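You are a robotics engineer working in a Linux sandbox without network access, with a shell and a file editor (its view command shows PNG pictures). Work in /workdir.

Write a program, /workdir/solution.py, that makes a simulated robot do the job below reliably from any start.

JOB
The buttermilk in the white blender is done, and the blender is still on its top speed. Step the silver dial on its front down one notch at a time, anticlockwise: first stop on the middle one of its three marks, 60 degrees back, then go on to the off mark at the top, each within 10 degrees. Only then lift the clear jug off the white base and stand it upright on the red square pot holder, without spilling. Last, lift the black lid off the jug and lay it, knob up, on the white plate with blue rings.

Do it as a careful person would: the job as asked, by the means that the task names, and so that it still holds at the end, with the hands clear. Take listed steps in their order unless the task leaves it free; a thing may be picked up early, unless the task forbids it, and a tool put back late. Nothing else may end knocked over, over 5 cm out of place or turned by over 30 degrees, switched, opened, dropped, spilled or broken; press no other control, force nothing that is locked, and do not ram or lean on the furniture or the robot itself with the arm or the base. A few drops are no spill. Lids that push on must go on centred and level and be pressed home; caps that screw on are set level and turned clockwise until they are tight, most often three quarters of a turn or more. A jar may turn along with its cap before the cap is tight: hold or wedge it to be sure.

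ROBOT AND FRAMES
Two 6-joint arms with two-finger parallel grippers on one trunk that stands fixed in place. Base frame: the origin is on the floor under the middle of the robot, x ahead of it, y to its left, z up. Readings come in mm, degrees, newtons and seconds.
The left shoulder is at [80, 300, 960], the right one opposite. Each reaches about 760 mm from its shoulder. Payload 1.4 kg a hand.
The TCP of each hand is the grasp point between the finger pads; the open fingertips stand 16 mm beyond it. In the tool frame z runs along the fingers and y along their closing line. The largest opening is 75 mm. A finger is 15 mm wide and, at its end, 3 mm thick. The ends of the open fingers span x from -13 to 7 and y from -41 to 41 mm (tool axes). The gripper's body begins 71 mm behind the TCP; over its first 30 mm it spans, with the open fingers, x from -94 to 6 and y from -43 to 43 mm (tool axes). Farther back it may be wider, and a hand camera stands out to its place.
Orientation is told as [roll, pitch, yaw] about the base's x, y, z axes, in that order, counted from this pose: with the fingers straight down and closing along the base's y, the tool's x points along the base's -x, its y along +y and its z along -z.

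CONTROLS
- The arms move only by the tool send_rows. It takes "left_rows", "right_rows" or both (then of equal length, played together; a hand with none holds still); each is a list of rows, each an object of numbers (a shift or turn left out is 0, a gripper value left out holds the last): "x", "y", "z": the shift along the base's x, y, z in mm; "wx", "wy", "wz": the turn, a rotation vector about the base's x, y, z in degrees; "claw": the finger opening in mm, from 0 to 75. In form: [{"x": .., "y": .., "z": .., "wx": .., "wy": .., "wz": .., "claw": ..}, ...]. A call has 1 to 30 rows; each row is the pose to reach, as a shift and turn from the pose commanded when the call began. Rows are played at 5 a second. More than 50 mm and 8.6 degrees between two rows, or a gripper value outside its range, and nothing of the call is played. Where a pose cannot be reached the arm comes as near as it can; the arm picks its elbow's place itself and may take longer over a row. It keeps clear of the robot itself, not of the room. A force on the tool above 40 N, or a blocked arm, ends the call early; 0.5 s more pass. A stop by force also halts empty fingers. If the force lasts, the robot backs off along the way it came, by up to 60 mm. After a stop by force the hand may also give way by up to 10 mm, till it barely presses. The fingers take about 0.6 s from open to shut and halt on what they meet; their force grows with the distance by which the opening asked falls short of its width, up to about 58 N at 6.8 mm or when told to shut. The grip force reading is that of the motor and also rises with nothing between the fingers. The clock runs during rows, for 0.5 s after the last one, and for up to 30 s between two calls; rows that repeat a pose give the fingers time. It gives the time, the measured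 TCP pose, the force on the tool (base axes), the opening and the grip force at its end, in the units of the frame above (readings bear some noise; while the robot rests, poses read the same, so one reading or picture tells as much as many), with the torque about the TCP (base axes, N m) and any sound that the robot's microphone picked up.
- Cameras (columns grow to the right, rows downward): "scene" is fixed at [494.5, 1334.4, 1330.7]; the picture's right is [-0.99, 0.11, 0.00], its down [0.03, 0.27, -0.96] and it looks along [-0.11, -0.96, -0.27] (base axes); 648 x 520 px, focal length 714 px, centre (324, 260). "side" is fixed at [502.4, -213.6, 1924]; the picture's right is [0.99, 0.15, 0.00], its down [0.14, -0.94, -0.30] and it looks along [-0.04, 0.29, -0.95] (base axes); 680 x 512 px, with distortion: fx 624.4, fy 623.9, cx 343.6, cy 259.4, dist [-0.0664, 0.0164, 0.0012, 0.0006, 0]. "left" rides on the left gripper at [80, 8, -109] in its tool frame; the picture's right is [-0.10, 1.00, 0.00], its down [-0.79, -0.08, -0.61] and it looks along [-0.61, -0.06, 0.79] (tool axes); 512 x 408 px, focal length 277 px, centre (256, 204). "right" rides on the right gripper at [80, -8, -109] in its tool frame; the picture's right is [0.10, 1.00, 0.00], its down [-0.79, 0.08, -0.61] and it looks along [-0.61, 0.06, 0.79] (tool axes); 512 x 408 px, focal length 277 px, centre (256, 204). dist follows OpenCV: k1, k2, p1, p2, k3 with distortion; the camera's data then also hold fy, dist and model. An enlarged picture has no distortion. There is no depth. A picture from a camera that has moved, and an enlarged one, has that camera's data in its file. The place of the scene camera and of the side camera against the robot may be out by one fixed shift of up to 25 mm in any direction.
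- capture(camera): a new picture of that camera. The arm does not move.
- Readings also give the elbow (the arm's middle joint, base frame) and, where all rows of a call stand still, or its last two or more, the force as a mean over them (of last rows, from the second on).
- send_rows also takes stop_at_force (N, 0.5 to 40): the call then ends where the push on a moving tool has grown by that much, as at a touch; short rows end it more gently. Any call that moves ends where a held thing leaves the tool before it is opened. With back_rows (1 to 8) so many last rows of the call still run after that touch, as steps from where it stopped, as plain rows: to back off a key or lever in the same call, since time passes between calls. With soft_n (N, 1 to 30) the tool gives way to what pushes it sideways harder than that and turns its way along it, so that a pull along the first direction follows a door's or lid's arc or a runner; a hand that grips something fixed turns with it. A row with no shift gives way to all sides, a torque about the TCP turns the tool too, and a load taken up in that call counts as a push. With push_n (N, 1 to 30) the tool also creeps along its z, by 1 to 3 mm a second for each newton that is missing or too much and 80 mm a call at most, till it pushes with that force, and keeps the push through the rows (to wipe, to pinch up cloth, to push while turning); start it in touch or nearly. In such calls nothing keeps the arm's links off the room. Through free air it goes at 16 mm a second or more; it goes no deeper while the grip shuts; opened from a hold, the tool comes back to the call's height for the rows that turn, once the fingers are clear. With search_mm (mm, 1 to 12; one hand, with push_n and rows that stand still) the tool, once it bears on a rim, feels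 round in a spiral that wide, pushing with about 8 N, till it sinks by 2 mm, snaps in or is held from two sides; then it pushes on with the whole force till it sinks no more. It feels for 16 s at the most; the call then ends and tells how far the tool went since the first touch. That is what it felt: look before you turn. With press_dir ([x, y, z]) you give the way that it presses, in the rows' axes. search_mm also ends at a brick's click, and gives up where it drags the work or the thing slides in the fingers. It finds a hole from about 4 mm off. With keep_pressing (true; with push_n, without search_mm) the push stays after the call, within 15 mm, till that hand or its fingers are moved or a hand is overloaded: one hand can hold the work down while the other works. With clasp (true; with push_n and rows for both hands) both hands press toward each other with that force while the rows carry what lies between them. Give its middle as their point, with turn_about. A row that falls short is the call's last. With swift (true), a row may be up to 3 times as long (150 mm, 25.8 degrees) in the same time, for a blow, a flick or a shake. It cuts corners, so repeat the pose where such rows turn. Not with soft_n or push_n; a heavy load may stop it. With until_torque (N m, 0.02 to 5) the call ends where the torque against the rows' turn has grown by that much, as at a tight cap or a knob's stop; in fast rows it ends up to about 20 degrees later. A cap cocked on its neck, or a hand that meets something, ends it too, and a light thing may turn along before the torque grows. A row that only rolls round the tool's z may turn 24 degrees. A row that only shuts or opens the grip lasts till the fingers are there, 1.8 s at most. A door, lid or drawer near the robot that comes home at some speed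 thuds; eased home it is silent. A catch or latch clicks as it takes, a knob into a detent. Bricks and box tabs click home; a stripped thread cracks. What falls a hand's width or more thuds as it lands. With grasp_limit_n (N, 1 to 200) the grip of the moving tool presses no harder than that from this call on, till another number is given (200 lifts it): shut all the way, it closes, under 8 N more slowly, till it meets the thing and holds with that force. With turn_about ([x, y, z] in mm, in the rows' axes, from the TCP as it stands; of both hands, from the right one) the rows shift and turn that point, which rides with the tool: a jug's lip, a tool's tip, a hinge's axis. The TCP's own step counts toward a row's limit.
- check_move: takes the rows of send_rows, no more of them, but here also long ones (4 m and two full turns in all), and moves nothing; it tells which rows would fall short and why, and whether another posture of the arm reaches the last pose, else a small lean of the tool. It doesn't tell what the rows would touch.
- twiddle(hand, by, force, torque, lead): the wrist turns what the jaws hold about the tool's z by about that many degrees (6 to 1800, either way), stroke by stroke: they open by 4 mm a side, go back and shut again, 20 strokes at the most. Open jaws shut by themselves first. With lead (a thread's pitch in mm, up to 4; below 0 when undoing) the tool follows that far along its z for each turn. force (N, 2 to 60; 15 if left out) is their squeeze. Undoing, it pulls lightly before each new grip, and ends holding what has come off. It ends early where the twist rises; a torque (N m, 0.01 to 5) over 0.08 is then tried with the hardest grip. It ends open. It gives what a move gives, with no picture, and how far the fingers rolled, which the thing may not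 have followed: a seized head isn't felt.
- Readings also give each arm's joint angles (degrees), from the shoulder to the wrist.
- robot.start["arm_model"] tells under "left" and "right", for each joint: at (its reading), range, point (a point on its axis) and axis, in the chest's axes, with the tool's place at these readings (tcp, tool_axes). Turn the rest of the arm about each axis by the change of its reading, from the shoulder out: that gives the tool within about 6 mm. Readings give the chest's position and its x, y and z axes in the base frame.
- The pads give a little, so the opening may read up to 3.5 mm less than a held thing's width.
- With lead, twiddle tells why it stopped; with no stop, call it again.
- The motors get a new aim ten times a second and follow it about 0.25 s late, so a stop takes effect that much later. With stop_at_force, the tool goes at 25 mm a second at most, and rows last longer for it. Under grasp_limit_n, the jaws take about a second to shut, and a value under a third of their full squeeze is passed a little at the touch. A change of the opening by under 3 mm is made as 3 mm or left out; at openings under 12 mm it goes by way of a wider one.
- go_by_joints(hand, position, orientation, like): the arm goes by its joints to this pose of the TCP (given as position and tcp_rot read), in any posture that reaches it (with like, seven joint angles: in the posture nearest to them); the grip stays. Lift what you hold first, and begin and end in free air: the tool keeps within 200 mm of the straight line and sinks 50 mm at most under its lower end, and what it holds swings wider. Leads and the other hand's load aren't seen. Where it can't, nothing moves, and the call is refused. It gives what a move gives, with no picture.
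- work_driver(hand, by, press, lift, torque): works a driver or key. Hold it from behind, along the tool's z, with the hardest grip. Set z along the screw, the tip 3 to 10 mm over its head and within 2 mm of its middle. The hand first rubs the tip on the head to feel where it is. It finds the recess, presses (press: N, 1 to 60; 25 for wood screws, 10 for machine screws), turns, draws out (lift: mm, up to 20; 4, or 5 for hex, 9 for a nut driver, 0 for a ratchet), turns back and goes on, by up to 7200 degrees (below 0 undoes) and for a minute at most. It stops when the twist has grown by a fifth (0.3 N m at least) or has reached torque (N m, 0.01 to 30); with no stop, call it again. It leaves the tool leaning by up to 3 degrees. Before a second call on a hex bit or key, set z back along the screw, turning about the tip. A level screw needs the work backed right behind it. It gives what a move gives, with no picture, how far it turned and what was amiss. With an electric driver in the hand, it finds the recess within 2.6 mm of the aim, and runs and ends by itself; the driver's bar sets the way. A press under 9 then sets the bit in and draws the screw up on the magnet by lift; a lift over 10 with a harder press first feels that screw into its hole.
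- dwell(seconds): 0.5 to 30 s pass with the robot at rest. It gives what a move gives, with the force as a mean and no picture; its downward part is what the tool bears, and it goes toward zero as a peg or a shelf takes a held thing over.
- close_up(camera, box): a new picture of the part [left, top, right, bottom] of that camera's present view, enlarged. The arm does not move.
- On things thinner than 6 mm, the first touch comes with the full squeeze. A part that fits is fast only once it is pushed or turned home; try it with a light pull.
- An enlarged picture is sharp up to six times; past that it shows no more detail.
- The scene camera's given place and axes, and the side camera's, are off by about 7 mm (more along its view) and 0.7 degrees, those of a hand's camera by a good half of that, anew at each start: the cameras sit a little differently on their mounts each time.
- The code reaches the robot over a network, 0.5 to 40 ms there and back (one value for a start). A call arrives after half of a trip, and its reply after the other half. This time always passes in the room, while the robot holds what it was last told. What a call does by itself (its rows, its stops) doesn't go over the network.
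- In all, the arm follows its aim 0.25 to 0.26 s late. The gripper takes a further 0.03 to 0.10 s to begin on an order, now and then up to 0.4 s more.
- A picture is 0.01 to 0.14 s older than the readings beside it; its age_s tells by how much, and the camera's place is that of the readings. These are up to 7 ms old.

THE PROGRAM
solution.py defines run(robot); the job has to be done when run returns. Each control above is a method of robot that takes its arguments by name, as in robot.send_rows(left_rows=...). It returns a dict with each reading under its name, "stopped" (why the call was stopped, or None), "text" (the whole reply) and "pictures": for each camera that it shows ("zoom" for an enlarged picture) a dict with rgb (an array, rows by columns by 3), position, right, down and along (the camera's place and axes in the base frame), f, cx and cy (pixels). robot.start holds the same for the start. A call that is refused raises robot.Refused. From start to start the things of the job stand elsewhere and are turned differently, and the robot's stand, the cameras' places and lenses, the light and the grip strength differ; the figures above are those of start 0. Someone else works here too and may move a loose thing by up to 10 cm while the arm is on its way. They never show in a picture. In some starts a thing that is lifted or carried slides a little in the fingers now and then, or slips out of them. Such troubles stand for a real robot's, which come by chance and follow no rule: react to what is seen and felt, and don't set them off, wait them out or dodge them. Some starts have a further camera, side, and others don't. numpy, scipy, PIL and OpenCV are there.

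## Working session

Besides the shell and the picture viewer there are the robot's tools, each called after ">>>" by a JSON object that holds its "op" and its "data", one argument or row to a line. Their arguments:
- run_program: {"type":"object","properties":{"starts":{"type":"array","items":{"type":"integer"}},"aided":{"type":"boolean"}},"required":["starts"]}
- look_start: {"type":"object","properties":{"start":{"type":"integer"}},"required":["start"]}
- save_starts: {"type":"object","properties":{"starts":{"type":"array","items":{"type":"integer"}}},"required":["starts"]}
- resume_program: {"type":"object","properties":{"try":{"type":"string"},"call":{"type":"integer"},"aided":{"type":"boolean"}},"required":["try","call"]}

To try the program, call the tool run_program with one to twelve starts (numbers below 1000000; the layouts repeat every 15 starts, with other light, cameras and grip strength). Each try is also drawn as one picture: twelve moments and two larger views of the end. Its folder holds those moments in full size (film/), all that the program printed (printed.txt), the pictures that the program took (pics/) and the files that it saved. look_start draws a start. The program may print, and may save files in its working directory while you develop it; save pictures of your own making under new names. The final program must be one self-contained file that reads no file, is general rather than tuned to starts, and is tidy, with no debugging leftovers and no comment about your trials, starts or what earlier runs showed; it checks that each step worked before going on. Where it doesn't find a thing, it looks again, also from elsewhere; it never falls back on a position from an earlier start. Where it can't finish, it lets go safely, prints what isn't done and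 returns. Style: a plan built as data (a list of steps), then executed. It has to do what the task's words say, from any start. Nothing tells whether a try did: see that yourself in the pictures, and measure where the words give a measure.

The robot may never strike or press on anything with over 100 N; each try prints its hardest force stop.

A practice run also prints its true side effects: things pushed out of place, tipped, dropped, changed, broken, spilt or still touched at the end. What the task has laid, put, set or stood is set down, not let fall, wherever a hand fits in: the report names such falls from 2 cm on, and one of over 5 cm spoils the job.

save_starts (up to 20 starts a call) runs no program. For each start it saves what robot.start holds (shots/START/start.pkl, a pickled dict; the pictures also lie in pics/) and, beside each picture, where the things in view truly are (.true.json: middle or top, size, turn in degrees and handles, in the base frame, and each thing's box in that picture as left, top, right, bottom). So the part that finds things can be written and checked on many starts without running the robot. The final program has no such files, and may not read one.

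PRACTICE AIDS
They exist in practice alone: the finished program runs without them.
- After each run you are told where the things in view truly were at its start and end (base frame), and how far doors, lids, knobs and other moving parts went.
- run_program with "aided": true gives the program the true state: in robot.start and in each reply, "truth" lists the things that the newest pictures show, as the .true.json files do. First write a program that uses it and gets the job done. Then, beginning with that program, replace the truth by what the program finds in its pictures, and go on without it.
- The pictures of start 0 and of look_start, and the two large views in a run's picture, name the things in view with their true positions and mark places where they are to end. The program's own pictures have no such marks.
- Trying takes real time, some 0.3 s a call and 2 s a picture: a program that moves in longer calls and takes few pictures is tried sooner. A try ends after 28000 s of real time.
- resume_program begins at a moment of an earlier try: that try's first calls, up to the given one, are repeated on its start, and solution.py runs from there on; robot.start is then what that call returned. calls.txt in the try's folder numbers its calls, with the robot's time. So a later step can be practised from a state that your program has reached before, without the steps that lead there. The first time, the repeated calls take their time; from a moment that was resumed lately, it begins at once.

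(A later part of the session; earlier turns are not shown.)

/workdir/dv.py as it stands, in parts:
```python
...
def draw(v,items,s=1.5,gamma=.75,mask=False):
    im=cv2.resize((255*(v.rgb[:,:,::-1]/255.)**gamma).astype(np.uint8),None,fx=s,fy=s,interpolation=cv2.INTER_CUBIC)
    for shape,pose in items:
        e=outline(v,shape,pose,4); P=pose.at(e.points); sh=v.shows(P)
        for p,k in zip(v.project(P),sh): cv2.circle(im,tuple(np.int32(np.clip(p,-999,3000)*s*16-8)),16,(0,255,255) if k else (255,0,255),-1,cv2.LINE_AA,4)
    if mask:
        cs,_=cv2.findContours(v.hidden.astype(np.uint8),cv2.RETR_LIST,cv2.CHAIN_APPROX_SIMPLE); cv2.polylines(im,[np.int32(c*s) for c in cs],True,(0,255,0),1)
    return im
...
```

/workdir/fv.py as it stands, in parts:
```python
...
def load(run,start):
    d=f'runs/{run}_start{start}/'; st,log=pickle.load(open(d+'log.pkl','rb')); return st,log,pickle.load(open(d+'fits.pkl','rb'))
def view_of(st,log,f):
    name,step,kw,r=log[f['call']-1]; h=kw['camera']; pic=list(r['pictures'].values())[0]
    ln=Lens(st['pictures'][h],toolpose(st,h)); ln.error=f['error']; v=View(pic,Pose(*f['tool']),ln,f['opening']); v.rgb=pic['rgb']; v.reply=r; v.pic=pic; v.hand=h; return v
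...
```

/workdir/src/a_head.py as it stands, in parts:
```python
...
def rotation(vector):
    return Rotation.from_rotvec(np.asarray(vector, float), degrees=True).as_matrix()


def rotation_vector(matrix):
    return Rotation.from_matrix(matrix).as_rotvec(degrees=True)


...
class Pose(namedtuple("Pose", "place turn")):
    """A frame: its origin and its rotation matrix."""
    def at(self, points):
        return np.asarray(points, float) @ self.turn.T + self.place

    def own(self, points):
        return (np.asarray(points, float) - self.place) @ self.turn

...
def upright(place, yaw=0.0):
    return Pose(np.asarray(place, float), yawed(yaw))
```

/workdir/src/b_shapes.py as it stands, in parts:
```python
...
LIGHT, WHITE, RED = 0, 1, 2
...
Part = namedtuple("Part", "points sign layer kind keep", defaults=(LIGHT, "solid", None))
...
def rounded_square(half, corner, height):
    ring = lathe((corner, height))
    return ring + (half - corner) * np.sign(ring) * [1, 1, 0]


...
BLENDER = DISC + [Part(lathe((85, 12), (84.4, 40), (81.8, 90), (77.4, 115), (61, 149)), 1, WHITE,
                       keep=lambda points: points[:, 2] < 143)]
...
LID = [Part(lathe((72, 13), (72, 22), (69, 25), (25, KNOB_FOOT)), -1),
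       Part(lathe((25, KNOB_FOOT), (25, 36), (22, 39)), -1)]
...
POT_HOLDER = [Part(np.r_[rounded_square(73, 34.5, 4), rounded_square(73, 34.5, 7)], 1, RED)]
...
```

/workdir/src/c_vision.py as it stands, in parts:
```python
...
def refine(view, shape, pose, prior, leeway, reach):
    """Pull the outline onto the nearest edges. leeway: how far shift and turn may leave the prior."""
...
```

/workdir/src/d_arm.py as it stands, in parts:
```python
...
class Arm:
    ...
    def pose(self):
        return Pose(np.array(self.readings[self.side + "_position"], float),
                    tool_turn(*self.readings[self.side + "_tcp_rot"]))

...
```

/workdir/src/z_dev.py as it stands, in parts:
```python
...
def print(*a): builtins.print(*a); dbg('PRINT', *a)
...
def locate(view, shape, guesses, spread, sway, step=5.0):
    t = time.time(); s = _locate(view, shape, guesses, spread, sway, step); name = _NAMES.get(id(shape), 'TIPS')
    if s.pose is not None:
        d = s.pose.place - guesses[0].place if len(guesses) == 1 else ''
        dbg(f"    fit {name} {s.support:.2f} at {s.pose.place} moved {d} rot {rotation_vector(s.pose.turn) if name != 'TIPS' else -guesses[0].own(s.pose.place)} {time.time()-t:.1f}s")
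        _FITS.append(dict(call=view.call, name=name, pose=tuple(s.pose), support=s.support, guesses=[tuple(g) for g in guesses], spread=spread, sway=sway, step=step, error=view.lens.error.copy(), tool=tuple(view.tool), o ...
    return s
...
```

View /workdir/v/a.png

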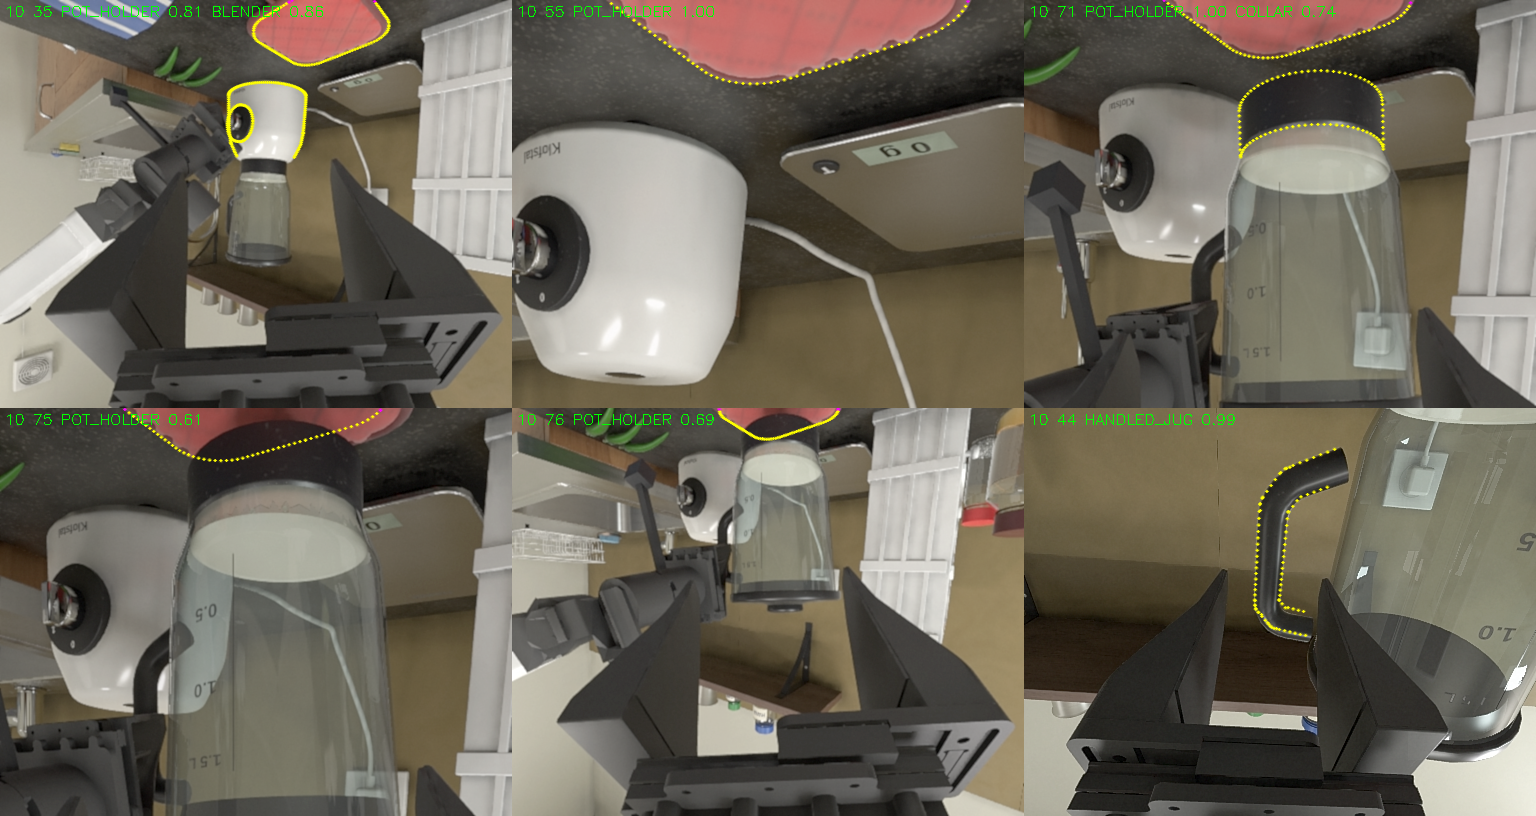

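```bash
cd /workdir && grep -E "TRUE blender (jug|lid)|^\[.*(capture|close_up)|==" runs/015_start10/dbg.txt | sed -n 30,110p | cut -c1-150; grep -E "^\[(8[0-9]|9[0-7]|19[3-9]|20[0-9])\]" runs/015_start10/dbg.txt | cut -c1-220
```

```text
== find pot holder
[35] t=50.6 capture left
      TRUE blender jug [670.0, -85.0, 1053.0] tilt 0 z [950.0, 1155.0] 
      TRUE blender lid [670.0, -60.0, 1162.0] tilt 0 z [1143.0, 1182.0] 
== take_jug
[39] t=59.0 capture right
      TRUE blender jug [670.0, -85.0, 1053.0] tilt 0 z [950.0, 1155.0] 
      TRUE blender lid [670.0, -60.0, 1162.0] tilt 0 z [1143.0, 1182.0] 
[44] t=63.5 capture right
      TRUE blender jug [670.0, -85.0, 1053.0] tilt 0 z [950.0, 1155.0] 
      TRUE blender lid [670.0, -60.0, 1162.0] tilt 0 z [1143.0, 1182.0] 
== lift
== set_down
[55] t=74.9 close_up left
      TRUE blender jug [684.0, -89.0, 1087.0] tilt 2 z [981.0, 1193.0] 
      TRUE blender lid [680.0, -59.0, 1196.0] tilt 2 z [1173.0, 1218.0] 
[65] t=82.6 close_up left
      TRUE blender jug [573.0, 145.0, 1088.0] tilt 5 z [975.0, 1201.0] 
      TRUE blender lid [570.0, 180.0, 1195.0] tilt 5 z [1167.0, 1224.0] 
[71] t=87.1 close_up left
      TRUE blender jug [572.0, 143.0, 976.0] tilt 6 z [862.0, 1090.0] 
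      TRUE blender lid [571.0, 181.0, 1082.0] tilt 6 z [1053.0, 1111.0] 
[75] t=90.2 close_up left
      TRUE blender jug [555.0, 138.0, 948.0] tilt 6 z [833.0, 1062.0] 
      TRUE blender lid [554.0, 176.0, 1054.0] tilt 6 z [1025.0, 1083.0] 
[76] t=90.2 capture left
      TRUE blender jug [555.0, 138.0, 948.0] tilt 6 z [833.0, 1062.0] 
      TRUE blender lid [554.0, 176.0, 1054.0] tilt 6 z [1025.0, 1083.0] 
== recover
== find_blender
[106] t=124.6 capture right
      TRUE blender jug [701.0, -89.0, 1053.0] tilt 0 z [950.0, 1155.0] 
      TRUE blender lid [700.0, -61.0, 1162.0] tilt 0 z [1143.0, 1182.0] 
== find pot holder
[108] t=127.7 capture left
      TRUE blender jug [701.0, -89.0, 1053.0] tilt 0 z [950.0, 1155.0] 
      TRUE blender lid [700.0, -61.0, 1162.0] tilt 0 z [1143.0, 1182.0] 
== take_jug
[112] t=134.0 capture right
      TRUE blender jug [701.0, -89.0, 1053.0] tilt 0 z [950.0, 1155.0] 
      TRUE blender lid [700.0, -61.0, 1162.0] tilt 0 z [1143.0, 1182.0] 
[117] t=139.1 capture right
      TRUE blender jug [701.0, -89.0, 1053.0] tilt 0 z [950.0, 1155.0] 
      TRUE blender lid [700.0, -61.0, 1162.0] tilt 0 z [1143.0, 1182.0] 
== lift
== set_down
[127] t=149.2 close_up left
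      TRUE blender jug [706.0, -91.0, 1088.0] tilt 3 z [981.0, 1194.0] 
      TRUE blender lid [709.0, -65.0, 1197.0] tilt 3 z [1173.0, 1221.0] 
[137] t=157.2 close_up left
      TRUE blender jug [588.0, 141.0, 1084.0] tilt 4 z [975.0, 1194.0] 
      TRUE blender lid [594.0, 171.0, 1192.0] tilt 4 z [1166.0, 1218.0] 
[142] t=161.0 close_up left
      TRUE blender jug [588.0, 141.0, 975.0] tilt 6 z [861.0, 1090.0] 
      TRUE blender lid [597.0, 174.0, 1082.0] tilt 6 z [1052.0, 1113.0] 
[146] t=164.0 close_up left
      TRUE blender jug [563.0, 135.0, 944.0] tilt 6 z [830.0, 1059.0] 
      TRUE blender lid [572.0, 168.0, 1051.0] tilt 6 z [1021.0, 1082.0] 
[147] t=164.0 capture left
      TRUE blender jug [563.0, 135.0, 944.0] tilt 6 z [830.0, 1059.0] 
      TRUE blender lid [572.0, 168.0, 1051.0] tilt 6 z [1021.0, 1082.0] 
== recover
== find_blender
[177] t=198.5 capture right
      TRUE blender jug [709.0, -91.0, 1053.0] tilt 0 z [950.0, 1155.0] 
      TRUE blender lid [703.0, -64.0, 1162.0] tilt 0 z [1143.0, 1182.0] 
== find pot holder
[179] t=202.3 capture left
      TRUE blender jug [709.0, -91.0, 1053.0] tilt 0 z [950.0, 1155.0] 
      TRUE blender lid [703.0, -64.0, 1162.0] tilt 0 z [1143.0, 1182.0] 
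== take_jug
[183] t=209.4 capture right
      TRUE blender jug [709.0, -91.0, 1053.0] tilt 0 z [950.0, 1155.0] 
      TRUE blender lid [703.0, -64.0, 1162.0] tilt 0 z [1143.0, 1182.0] 
[188] t=214.8 capture right
      TRUE blender jug [709.0, -91.0, 1053.0] tilt 0 z [950.0, 1155.0] 
      TRUE blender lid [703.0, -64.0, 1162.0] tilt 0 z [1143.0, 1182.0] 
== lift
== set_down
[198] t=225.0 close_up left
      TRUE blender jug [713.0, -92.0, 1089.0] tilt 1 z [985.0, 1193.0] 
[80] t=97.0 go_by_joints right p=[544.9, 63.3, 1121.5] r=[5.6, -81.3, -14.1] F=[-1.1, -1.8, -11.4] w=17.8 g=52.0 q=[ 49.5  39.4  53.8  12.8 146.9  14.3]
[81] t=97.9 go_by_joints right p=[542.9, 60.1, 1162.0] r=[14.5, -81.8, -22.9] F=[4.2, 4.4, -6.6] w=17.8 g=52.2 q=[ 49.5  41.2  42.1  21.3 147.   14.4]
[82] t=98.7 go_by_joints right p=[562.2, 40.5, 1135.8] r=[-3.3, -80.1, -4.5] F=[8.4, 9.4, -5.5] w=17.8 g=51.6 q=[ 46.2  39.3  49.5  17.7 142.9  12.8]
[83] t=99.6 go_by_joints right p=[577.5, 12.9, 1143.6] r=[1.7, -80.1, -8.5] F=[8.5, 8.8, -5.8] w=17.8 g=51.7 q=[ 42.4  35.7  54.3  14.9 138.1  11.5]
[84] t=100.3 go_by_joints right p=[593.6, -11.7, 1139.2] r=[-1.5, -79.8, -3.9] F=[10.7, 9.0, -3.4] w=17.8 g=52.9 q=[ 38.7  33.5  58.9  11.7 133.3   9.5]
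[85] t=101.2 go_by_joints right p=[609.5, -38.6, 1141.6] r=[1.1, -79.7, -5.6] F=[11.7, 8.6, -3.8] w=17.8 g=52.0 q=[ 34.8  32.1  60.8  10.3 128.6   8.5]
[86] t=101.9 go_by_joints right p=[626.1, -64.9, 1139.2] r=[1.6, -79.5, -5.4] F=[15.8, 9.3, -3.7] w=17.8 g=52.0 q=[ 30.8  31.4  62.3   8.9 124.    7.5]
[87] t=102.7 go_by_joints right p=[641.4, -90.1, 1139.3] r=[1.0, -79.3, -3.5] F=[15.3, 8.6, -2.6] w=17.8 g=52.0 q=[ 26.9  31.4  62.5   8.3 118.9   6.2]
[88] t=103.5 go_by_joints right p=[655.1, -116.7, 1138.8] r=[0.7, -79.3, -2.2] F=[5.8, 1.5, -7.5] w=17.8 g=51.8 q=[ 23.1  31.3  62.7   7.8 114.1   5. ]
[89] t=104.3 go_by_joints right p=[667.6, -143.6, 1151.0] r=[6.8, -80.3, -7.0] F=[-5.5, -2.7, -13.2] w=18.0 g=52.2 q=[ 19.1  31.3  61.    7.8 108.9   4.5]
[90] t=105.1 go_by_joints right p=[683.6, -169.0, 1153.8] r=[8.9, -80.7, -8.1] F=[-16.8, -3.9, -17.8] w=17.8 g=51.8 q=[ 15.3  33.2  58.    8.4 104.1   3.8]
[91] t=105.9 go_by_joints right p=[686.9, -168.8, 1127.1] r=[6.2, -79.8, -5.5] F=[4.2, 0.5, -4.0] w=17.8 g=52.3 q=[ 15.2  33.3  63.1   4.1 104.2   3.7]
[92] t=106.7 go_by_joints right p=[690.0, -168.1, 1111.8] r=[8.4, -80.6, -7.8] F=[4.0, 1.0, -5.8] w=17.8 g=51.7 q=[ 15.2  33.4  67.2  -1.1 104.3   3.8]
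[93] t=107.5 go_by_joints right p=[693.1, -166.9, 1110.8] r=[14.3, -82.4, -13.6] F=[6.2, 1.6, -4.1] w=17.8 g=52.4 q=[ 15.3  33.4  69.1  -5.  104.3   3.8]
[94] t=108.3 go_by_joints right p=[695.2, -166.7, 1110.2] r=[22.5, -83.9, -21.8] F=[7.1, 1.7, -4.5] w=17.8 g=52.3 q=[ 15.2  33.5  70.9  -8.5 104.3   3.8]
[95] t=109.1 go_by_joints right p=[698.2, -167.2, 1106.8] r=[7.1, -80.4, -6.6] F=[-8.3, -2.6, -8.6] w=17.8 g=52.0 q=[ 15.2  35.7  64.4  -0.3 104.4   3.7]
[96] t=109.9 go_by_joints right p=[698.6, -167.9, 1102.3] r=[4.6, -80.0, -4.5] F=[-4.6, -1.3, -1.2] w=17.7 g=51.7 q=[ 15.2  36.   64.5  -0.2 104.7   3.5]
[97] t=111.2 send_rows right p=[699.5, -167.7, 1106.6] r=[6.4, -80.6, -6.1] F=[-4.2, -1.0, -1.3] w=45.6 g=0.1 q=[ 15.1  36.   64.2  -0.5 104.6   3.5]
[193] t=220.0 send_rows right p=[740.7, -168.1, 1092.9] r=[1.8, -86.5, 9.6] F=[-1.9, -1.0, 0.9] w=17.3 g=51.9 q=[10.8 44.2 59.  -9.7 89.4  0.1]
[194] t=222.6 go_by_joints right p=[741.0, -167.9, 1096.8] r=[5.6, -87.0, 5.8] F=[-2.6, -0.8, -4.1] w=17.3 g=51.7 q=[ 10.8  44.1  58.9 -10.   89.5   0.3] foot=[712.7 -61.8 967. ]
[195] t=223.3 go_by_joints right p=[740.8, -168.1, 1099.9] r=[11.0, -87.4, 0.3] F=[1.6, -0.2, -8.1] w=17.3 g=51.9 q=[ 10.8  43.9  58.9 -10.2  89.4   0.5] foot=[713.6 -61.3 970.4]
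[196] t=224.2 go_by_joints right p=[739.4, -169.1, 1111.1] r=[8.3, -86.4, 3.0] F=[-6.7, -2.1, -13.5] w=17.3 g=52.5 q=[10.7 43.9 55.4 -5.8 89.4  0.5] foot=[709.9 -62.7 981.8]
[197] t=225.0 go_by_joints right p=[739.5, -168.9, 1136.0] r=[9.6, -87.2, 1.7] F=[-12.4, -1.7, -14.5] w=17.3 g=51.7 q=[10.7 44.7 49.  -0.9 89.4  0.4] foot=[ 711.8  -62.2 1006.5]
[198] t=225.0 close_up left
[199] t=226.6 go_by_joints right p=[730.5, -143.3, 1105.1] r=[-0.4, -84.1, 9.5] F=[1.7, 0.3, -11.1] w=17.3 g=51.9 q=[14.4 44.1 54.3 -2.5 95.3  0.5] foot=[700.1 -37.9 975.2]
[200] t=227.3 go_by_joints right p=[713.9, -119.3, 1114.1] r=[-5.3, -85.0, 12.2] F=[14.9, 5.1, -5.4] w=17.3 g=51.7 q=[ 18.2  41.2  58.   -4.1 101.3   0.5] foot=[689.7 -13.5 983.2]
[201] t=228.1 go_by_joints right p=[697.3, -93.5, 1109.8] r=[-7.6, -84.4, 12.3] F=[5.4, 2.9, -9.3] w=17.4 g=52.2 q=[ 22.1  39.8  60.8  -4.7 107.4   1. ] foot=[675.9  12.4 978.5]
[202] t=228.9 go_by_joints right p=[681.3, -57.0, 1124.6] r=[44.6, -86.5, -40.9] F=[9.2, 6.8, -6.6] w=29.4 g=3.9 q=[ 26.7  39.1  61.3  -7.7 112.9   3.5] foot=[668.4  56.9 999. ]
[203] t=230.1 send_rows left p=[330.1, 302.3, 1058.2] r=[0.0, -61.8, -32.0] F=[-0.3, -0.4, 0.7] w=75.0 g=0.1 q=[-22.9 -33.3 126.8  39.5  43.9 -33.8]
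[204] t=231.6 send_rows left p=[281.8, 334.0, 1083.3] r=[-0.6, -61.1, -31.4] F=[1.8, 0.5, -1.3] w=75.0 g=0.2 q=[-40.8 -31.8 116.4  67.3  33.2 -57.1]
[205] t=233.0 send_rows right p=[667.9, -66.3, 1242.3] r=[138.8, -71.6, -134.8] F=[2.3, 1.8, -0.7] w=42.8 g=0.2 q=[ 26.4  34.1  58.9 -18.  113.1   6.3] heard: thud
[206] t=234.5 send_rows right p=[605.3, -72.1, 1235.7] r=[138.2, -70.1, -134.4] F=[7.0, 2.7, 2.3] w=42.8 g=0.1 q=[ 29.5  19.1  83.6 -29.2 116.6   6. ]
[207] t=236.5 send_rows left p=[340.3, 321.5, 1110.0] r=[0.2, -30.4, 0.0] F=[0.0, 1.5, -1.0] w=75.0 g=0.1 q=[-5.1 -9.7 85.2 74.2 87.6 -4.4]
[208] t=239.2 send_rows right p=[340.5, -322.3, 1109.5] r=[-0.3, -30.2, -0.2] F=[-3.1, 1.2, -5.5] w=74.8 g=0.1 q=[-5.2 -9.5 85.  74.4 87.8 -4.3]
```

```bash
cd /workdir && grep "TRUE pot" runs/015_start10/dbg.txt | sort | uniq -c; cat > m16.py <<'E'
from fv import *
np.set_printoptions(suppress=True,linewidth=200,precision=1)
st,log,fits=load('015',10)
f=[f for f in fits if f['call']==35 and f['name']=='POT_HOLDER'][0]; v=view_of(st,log,f)
print(v.eye,v.axes,v.focal)
im=draw(v,[(POT_HOLDER,upright([521,151,800],1)),(BLENDER,upright([670,-60,800])),(LID,upright([670,-60,1143]))],2.5)
cv2.imwrite('v/a.png',im)
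for t in v.reply['truth'] if isinstance(v.reply['truth'],list) else v.reply['truth']['things']: print(t['name'],t['centre'],t.get('size'),t.get('box'))
E
python3 m16.py
```

```text
     29       TRUE pot holder [521.0, 151.0, 806.0] tilt 0 z [800.0, 812.0] 
[ 223.3  374.8 1040.6] [[ 0.7  0.7  0.1]
 [-0.1 -0.   1. ]
 [ 0.7 -0.7  0.1]] 277.0
mixer grinder speed dial [577.0, -60.0, 885.0] None None
blender jug [670.0, -85.0, 1053.0] [190.0, 136.0, 205.0] None
pot holder [521.0, 151.0, 806.0] [142.0, 161.0, 12.0] None
blender lid [670.0, -60.0, 1162.0] [148.0, 144.0, 39.0] None
dinner plate [319.0, 403.0, 812.0] [260.0, 260.0, 24.0] None
chilli [520.0, -100.0, 810.0] [123.0, 18.0, 20.0] None
chilli [485.0, -100.0, 810.0] [123.0, 18.0, 20.0] None
chilli [450.0, -100.0, 810.0] [123.0, 18.0, 20.0] None
mixer grinder [670.0, -60.0, 875.0] [170.0, 170.0, 150.0] None
dish cloth [303.0, -3.0, 801.0] None None
kitchen scale tare button [694.0, 90.0, 819.0] None None
tongs [515.0, 425.0, 815.0] [269.0, 45.0, 30.0] None
kitchen scale [780.0, 145.0, 809.0] [170.0, 220.0, 18.0] None
mixer grinder cord [878.0, 18.0, 872.0] None None
oil spoon [565.0, 500.0, 807.0] [140.0, 29.0, 14.0] None
lid [722.0, 437.0, 940.0] [70.0, 70.0, 25.0] None
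```

View /workdir/v/a.png

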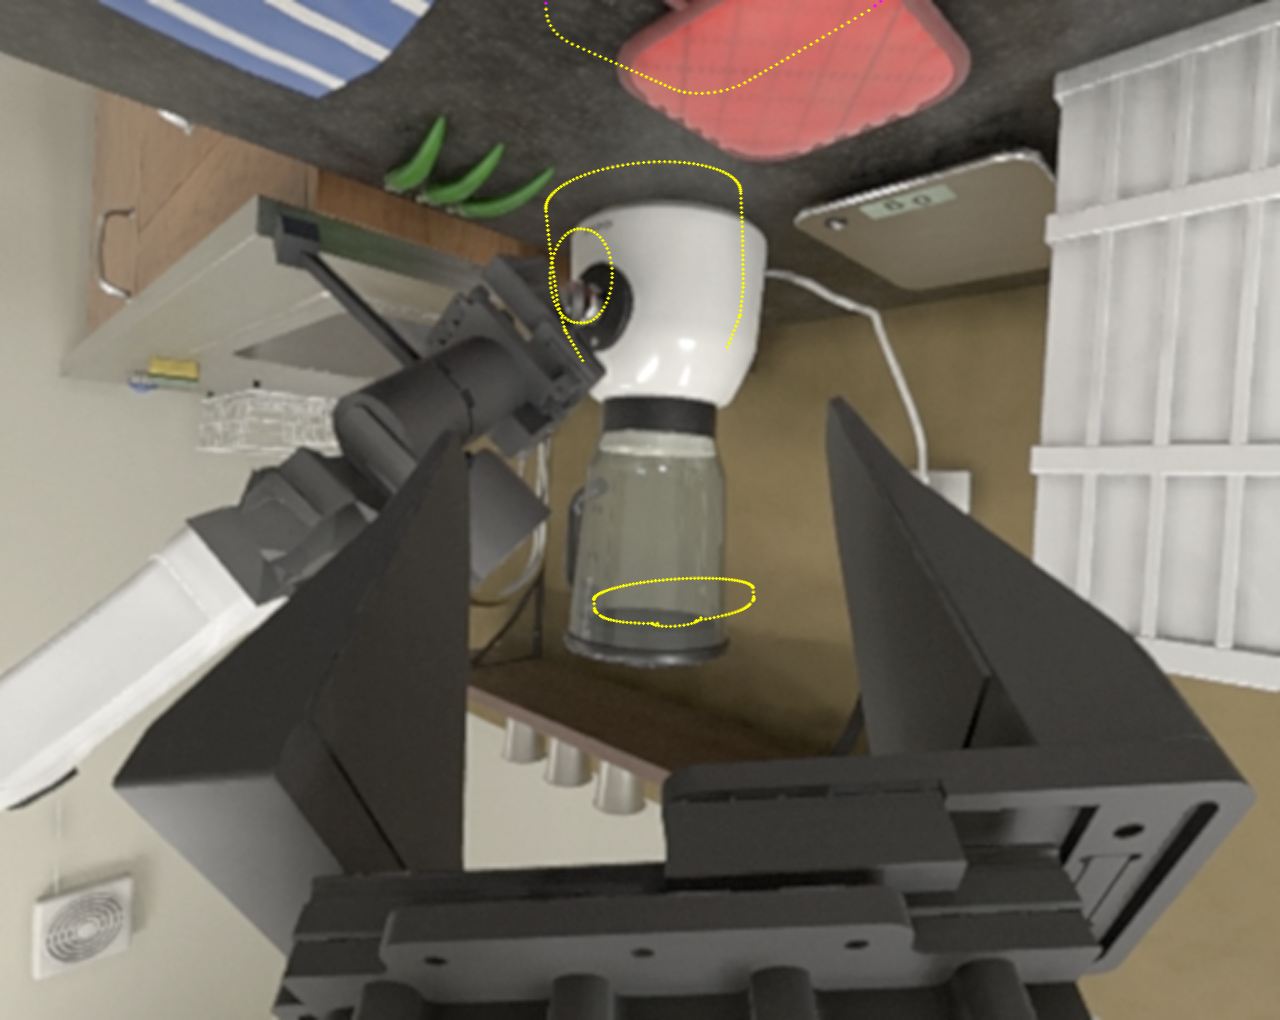

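```bash
cd /workdir && cat > m16.py <<'E'
from fv import *
np.set_printoptions(suppress=True,linewidth=200,precision=1)
st,log,fits=load('015',10)
f=[f for f in fits if f['call']==35 and f['name']=='POT_HOLDER'][0]; v=view_of(st,log,f)
def placed(shape,pose): return [p._replace(points=pose.at(p.points),keep=(None if p.keep is None else (lambda P,k=p.keep,pose=pose:k(pose.own(P))))) for p in shape]
B=upright([670,-60,800])
for half in (71,73):
  PH=[Part(np.r_[rounded_square(half, 34.5, 4), rounded_square(half, 34.5, 7)], 1, RED)]
  scene=placed(PH,upright([521-670,151+60,0],1))+BLENDER+placed(LID,upright([0,0,343]))
  g=Pose(np.array([688.6,-49.4,833.8]),rotation([3.4,-5.4,-1.1]))
  for k in range(4): s=refine(v,scene,g,g,np.array([30,30,30,8,8,8]),[25,15,8,6][k]); g=s.pose
  print(half,s.support,g.place,rotation_vector(g.turn),'eye true',B.at(g.own(v.eye)),'read',v.eye,'pad in read',g.at([521-670,211,0]))
  for sw in (3,6,12):
    s2=locate(v,PH,[upright([562,169,836])],(20,20,20),(sw,sw,20),4); print('   pad alone',sw,s2.pose.place,rotation_vector(s2.pose.turn),s2.support)
    s2=locate(v,BLENDER,[upright([688,-49,834])],(20,20,20),(sw,sw,20),4); print('   blender alone',sw,s2.pose.place,rotation_vector(s2.pose.turn),s2.support)
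cv2.imwrite('v/a.png',draw(v,[(scene,g)],2.5)[:750])
E
python3 m16.py
```

```text
71 0.7669039145907474 [688.6 -46.9 832.7] [ 6.  -5.  -2.3] eye true [ 205.7  364.5 1004.6] read [ 223.3  374.8 1040.6] pad in read [547.8 169.4 842.3]
   pad alone 3 [557.4 173.4 840.4] [ 0.4 -3.7 -3.9] 0.8013245033112583
   blender alone 3 [688.9 -50.  833.6] [ 3.3 -5.4 -1.3] 0.863481228668942
   pad alone 6 [547.8 176.  842.6] [ 1.3 -5.7 -1.9] 0.821917808219178
   blender alone 6 [688.7 -48.8 834.5] [ 3.7 -6.1 -1.4] 0.8703071672354948
   pad alone 12 [544.2 177.  843.5] [ 1.7 -6.5 -1.1] 0.8413793103448276
   blender alone 12 [688.6 -48.5 834.7] [ 3.7 -6.2 -1.5] 0.8668941979522184
73 0.7801418439716312 [690.9 -48.8 832.3] [ 5.6 -5.5 -2.3] eye true [ 205.4  365.3 1011.7] read [ 223.3  374.8 1040.6] pad in read [550.2 167.7 839.2]
   pad alone 3 [560.2 169.6 836.6] [ 1.  -4.8 -2.8] 0.8235294117647058
   blender alone 3 [688.9 -50.  833.6] [ 3.3 -5.4 -1.3] 0.863481228668942
   pad alone 6 [549.9 172.4 838.8] [ 2.  -7.2 -0.7] 0.8513513513513513
   blender alone 6 [688.7 -48.8 834.5] [ 3.7 -6.1 -1.4] 0.8703071672354948
   pad alone 12 [548.  172.9 839.2] [ 2.2 -7.6 -0.4] 0.8979591836734694
   blender alone 12 [688.6 -48.5 834.7] [ 3.7 -6.2 -1.5] 0.8668941979522184
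```

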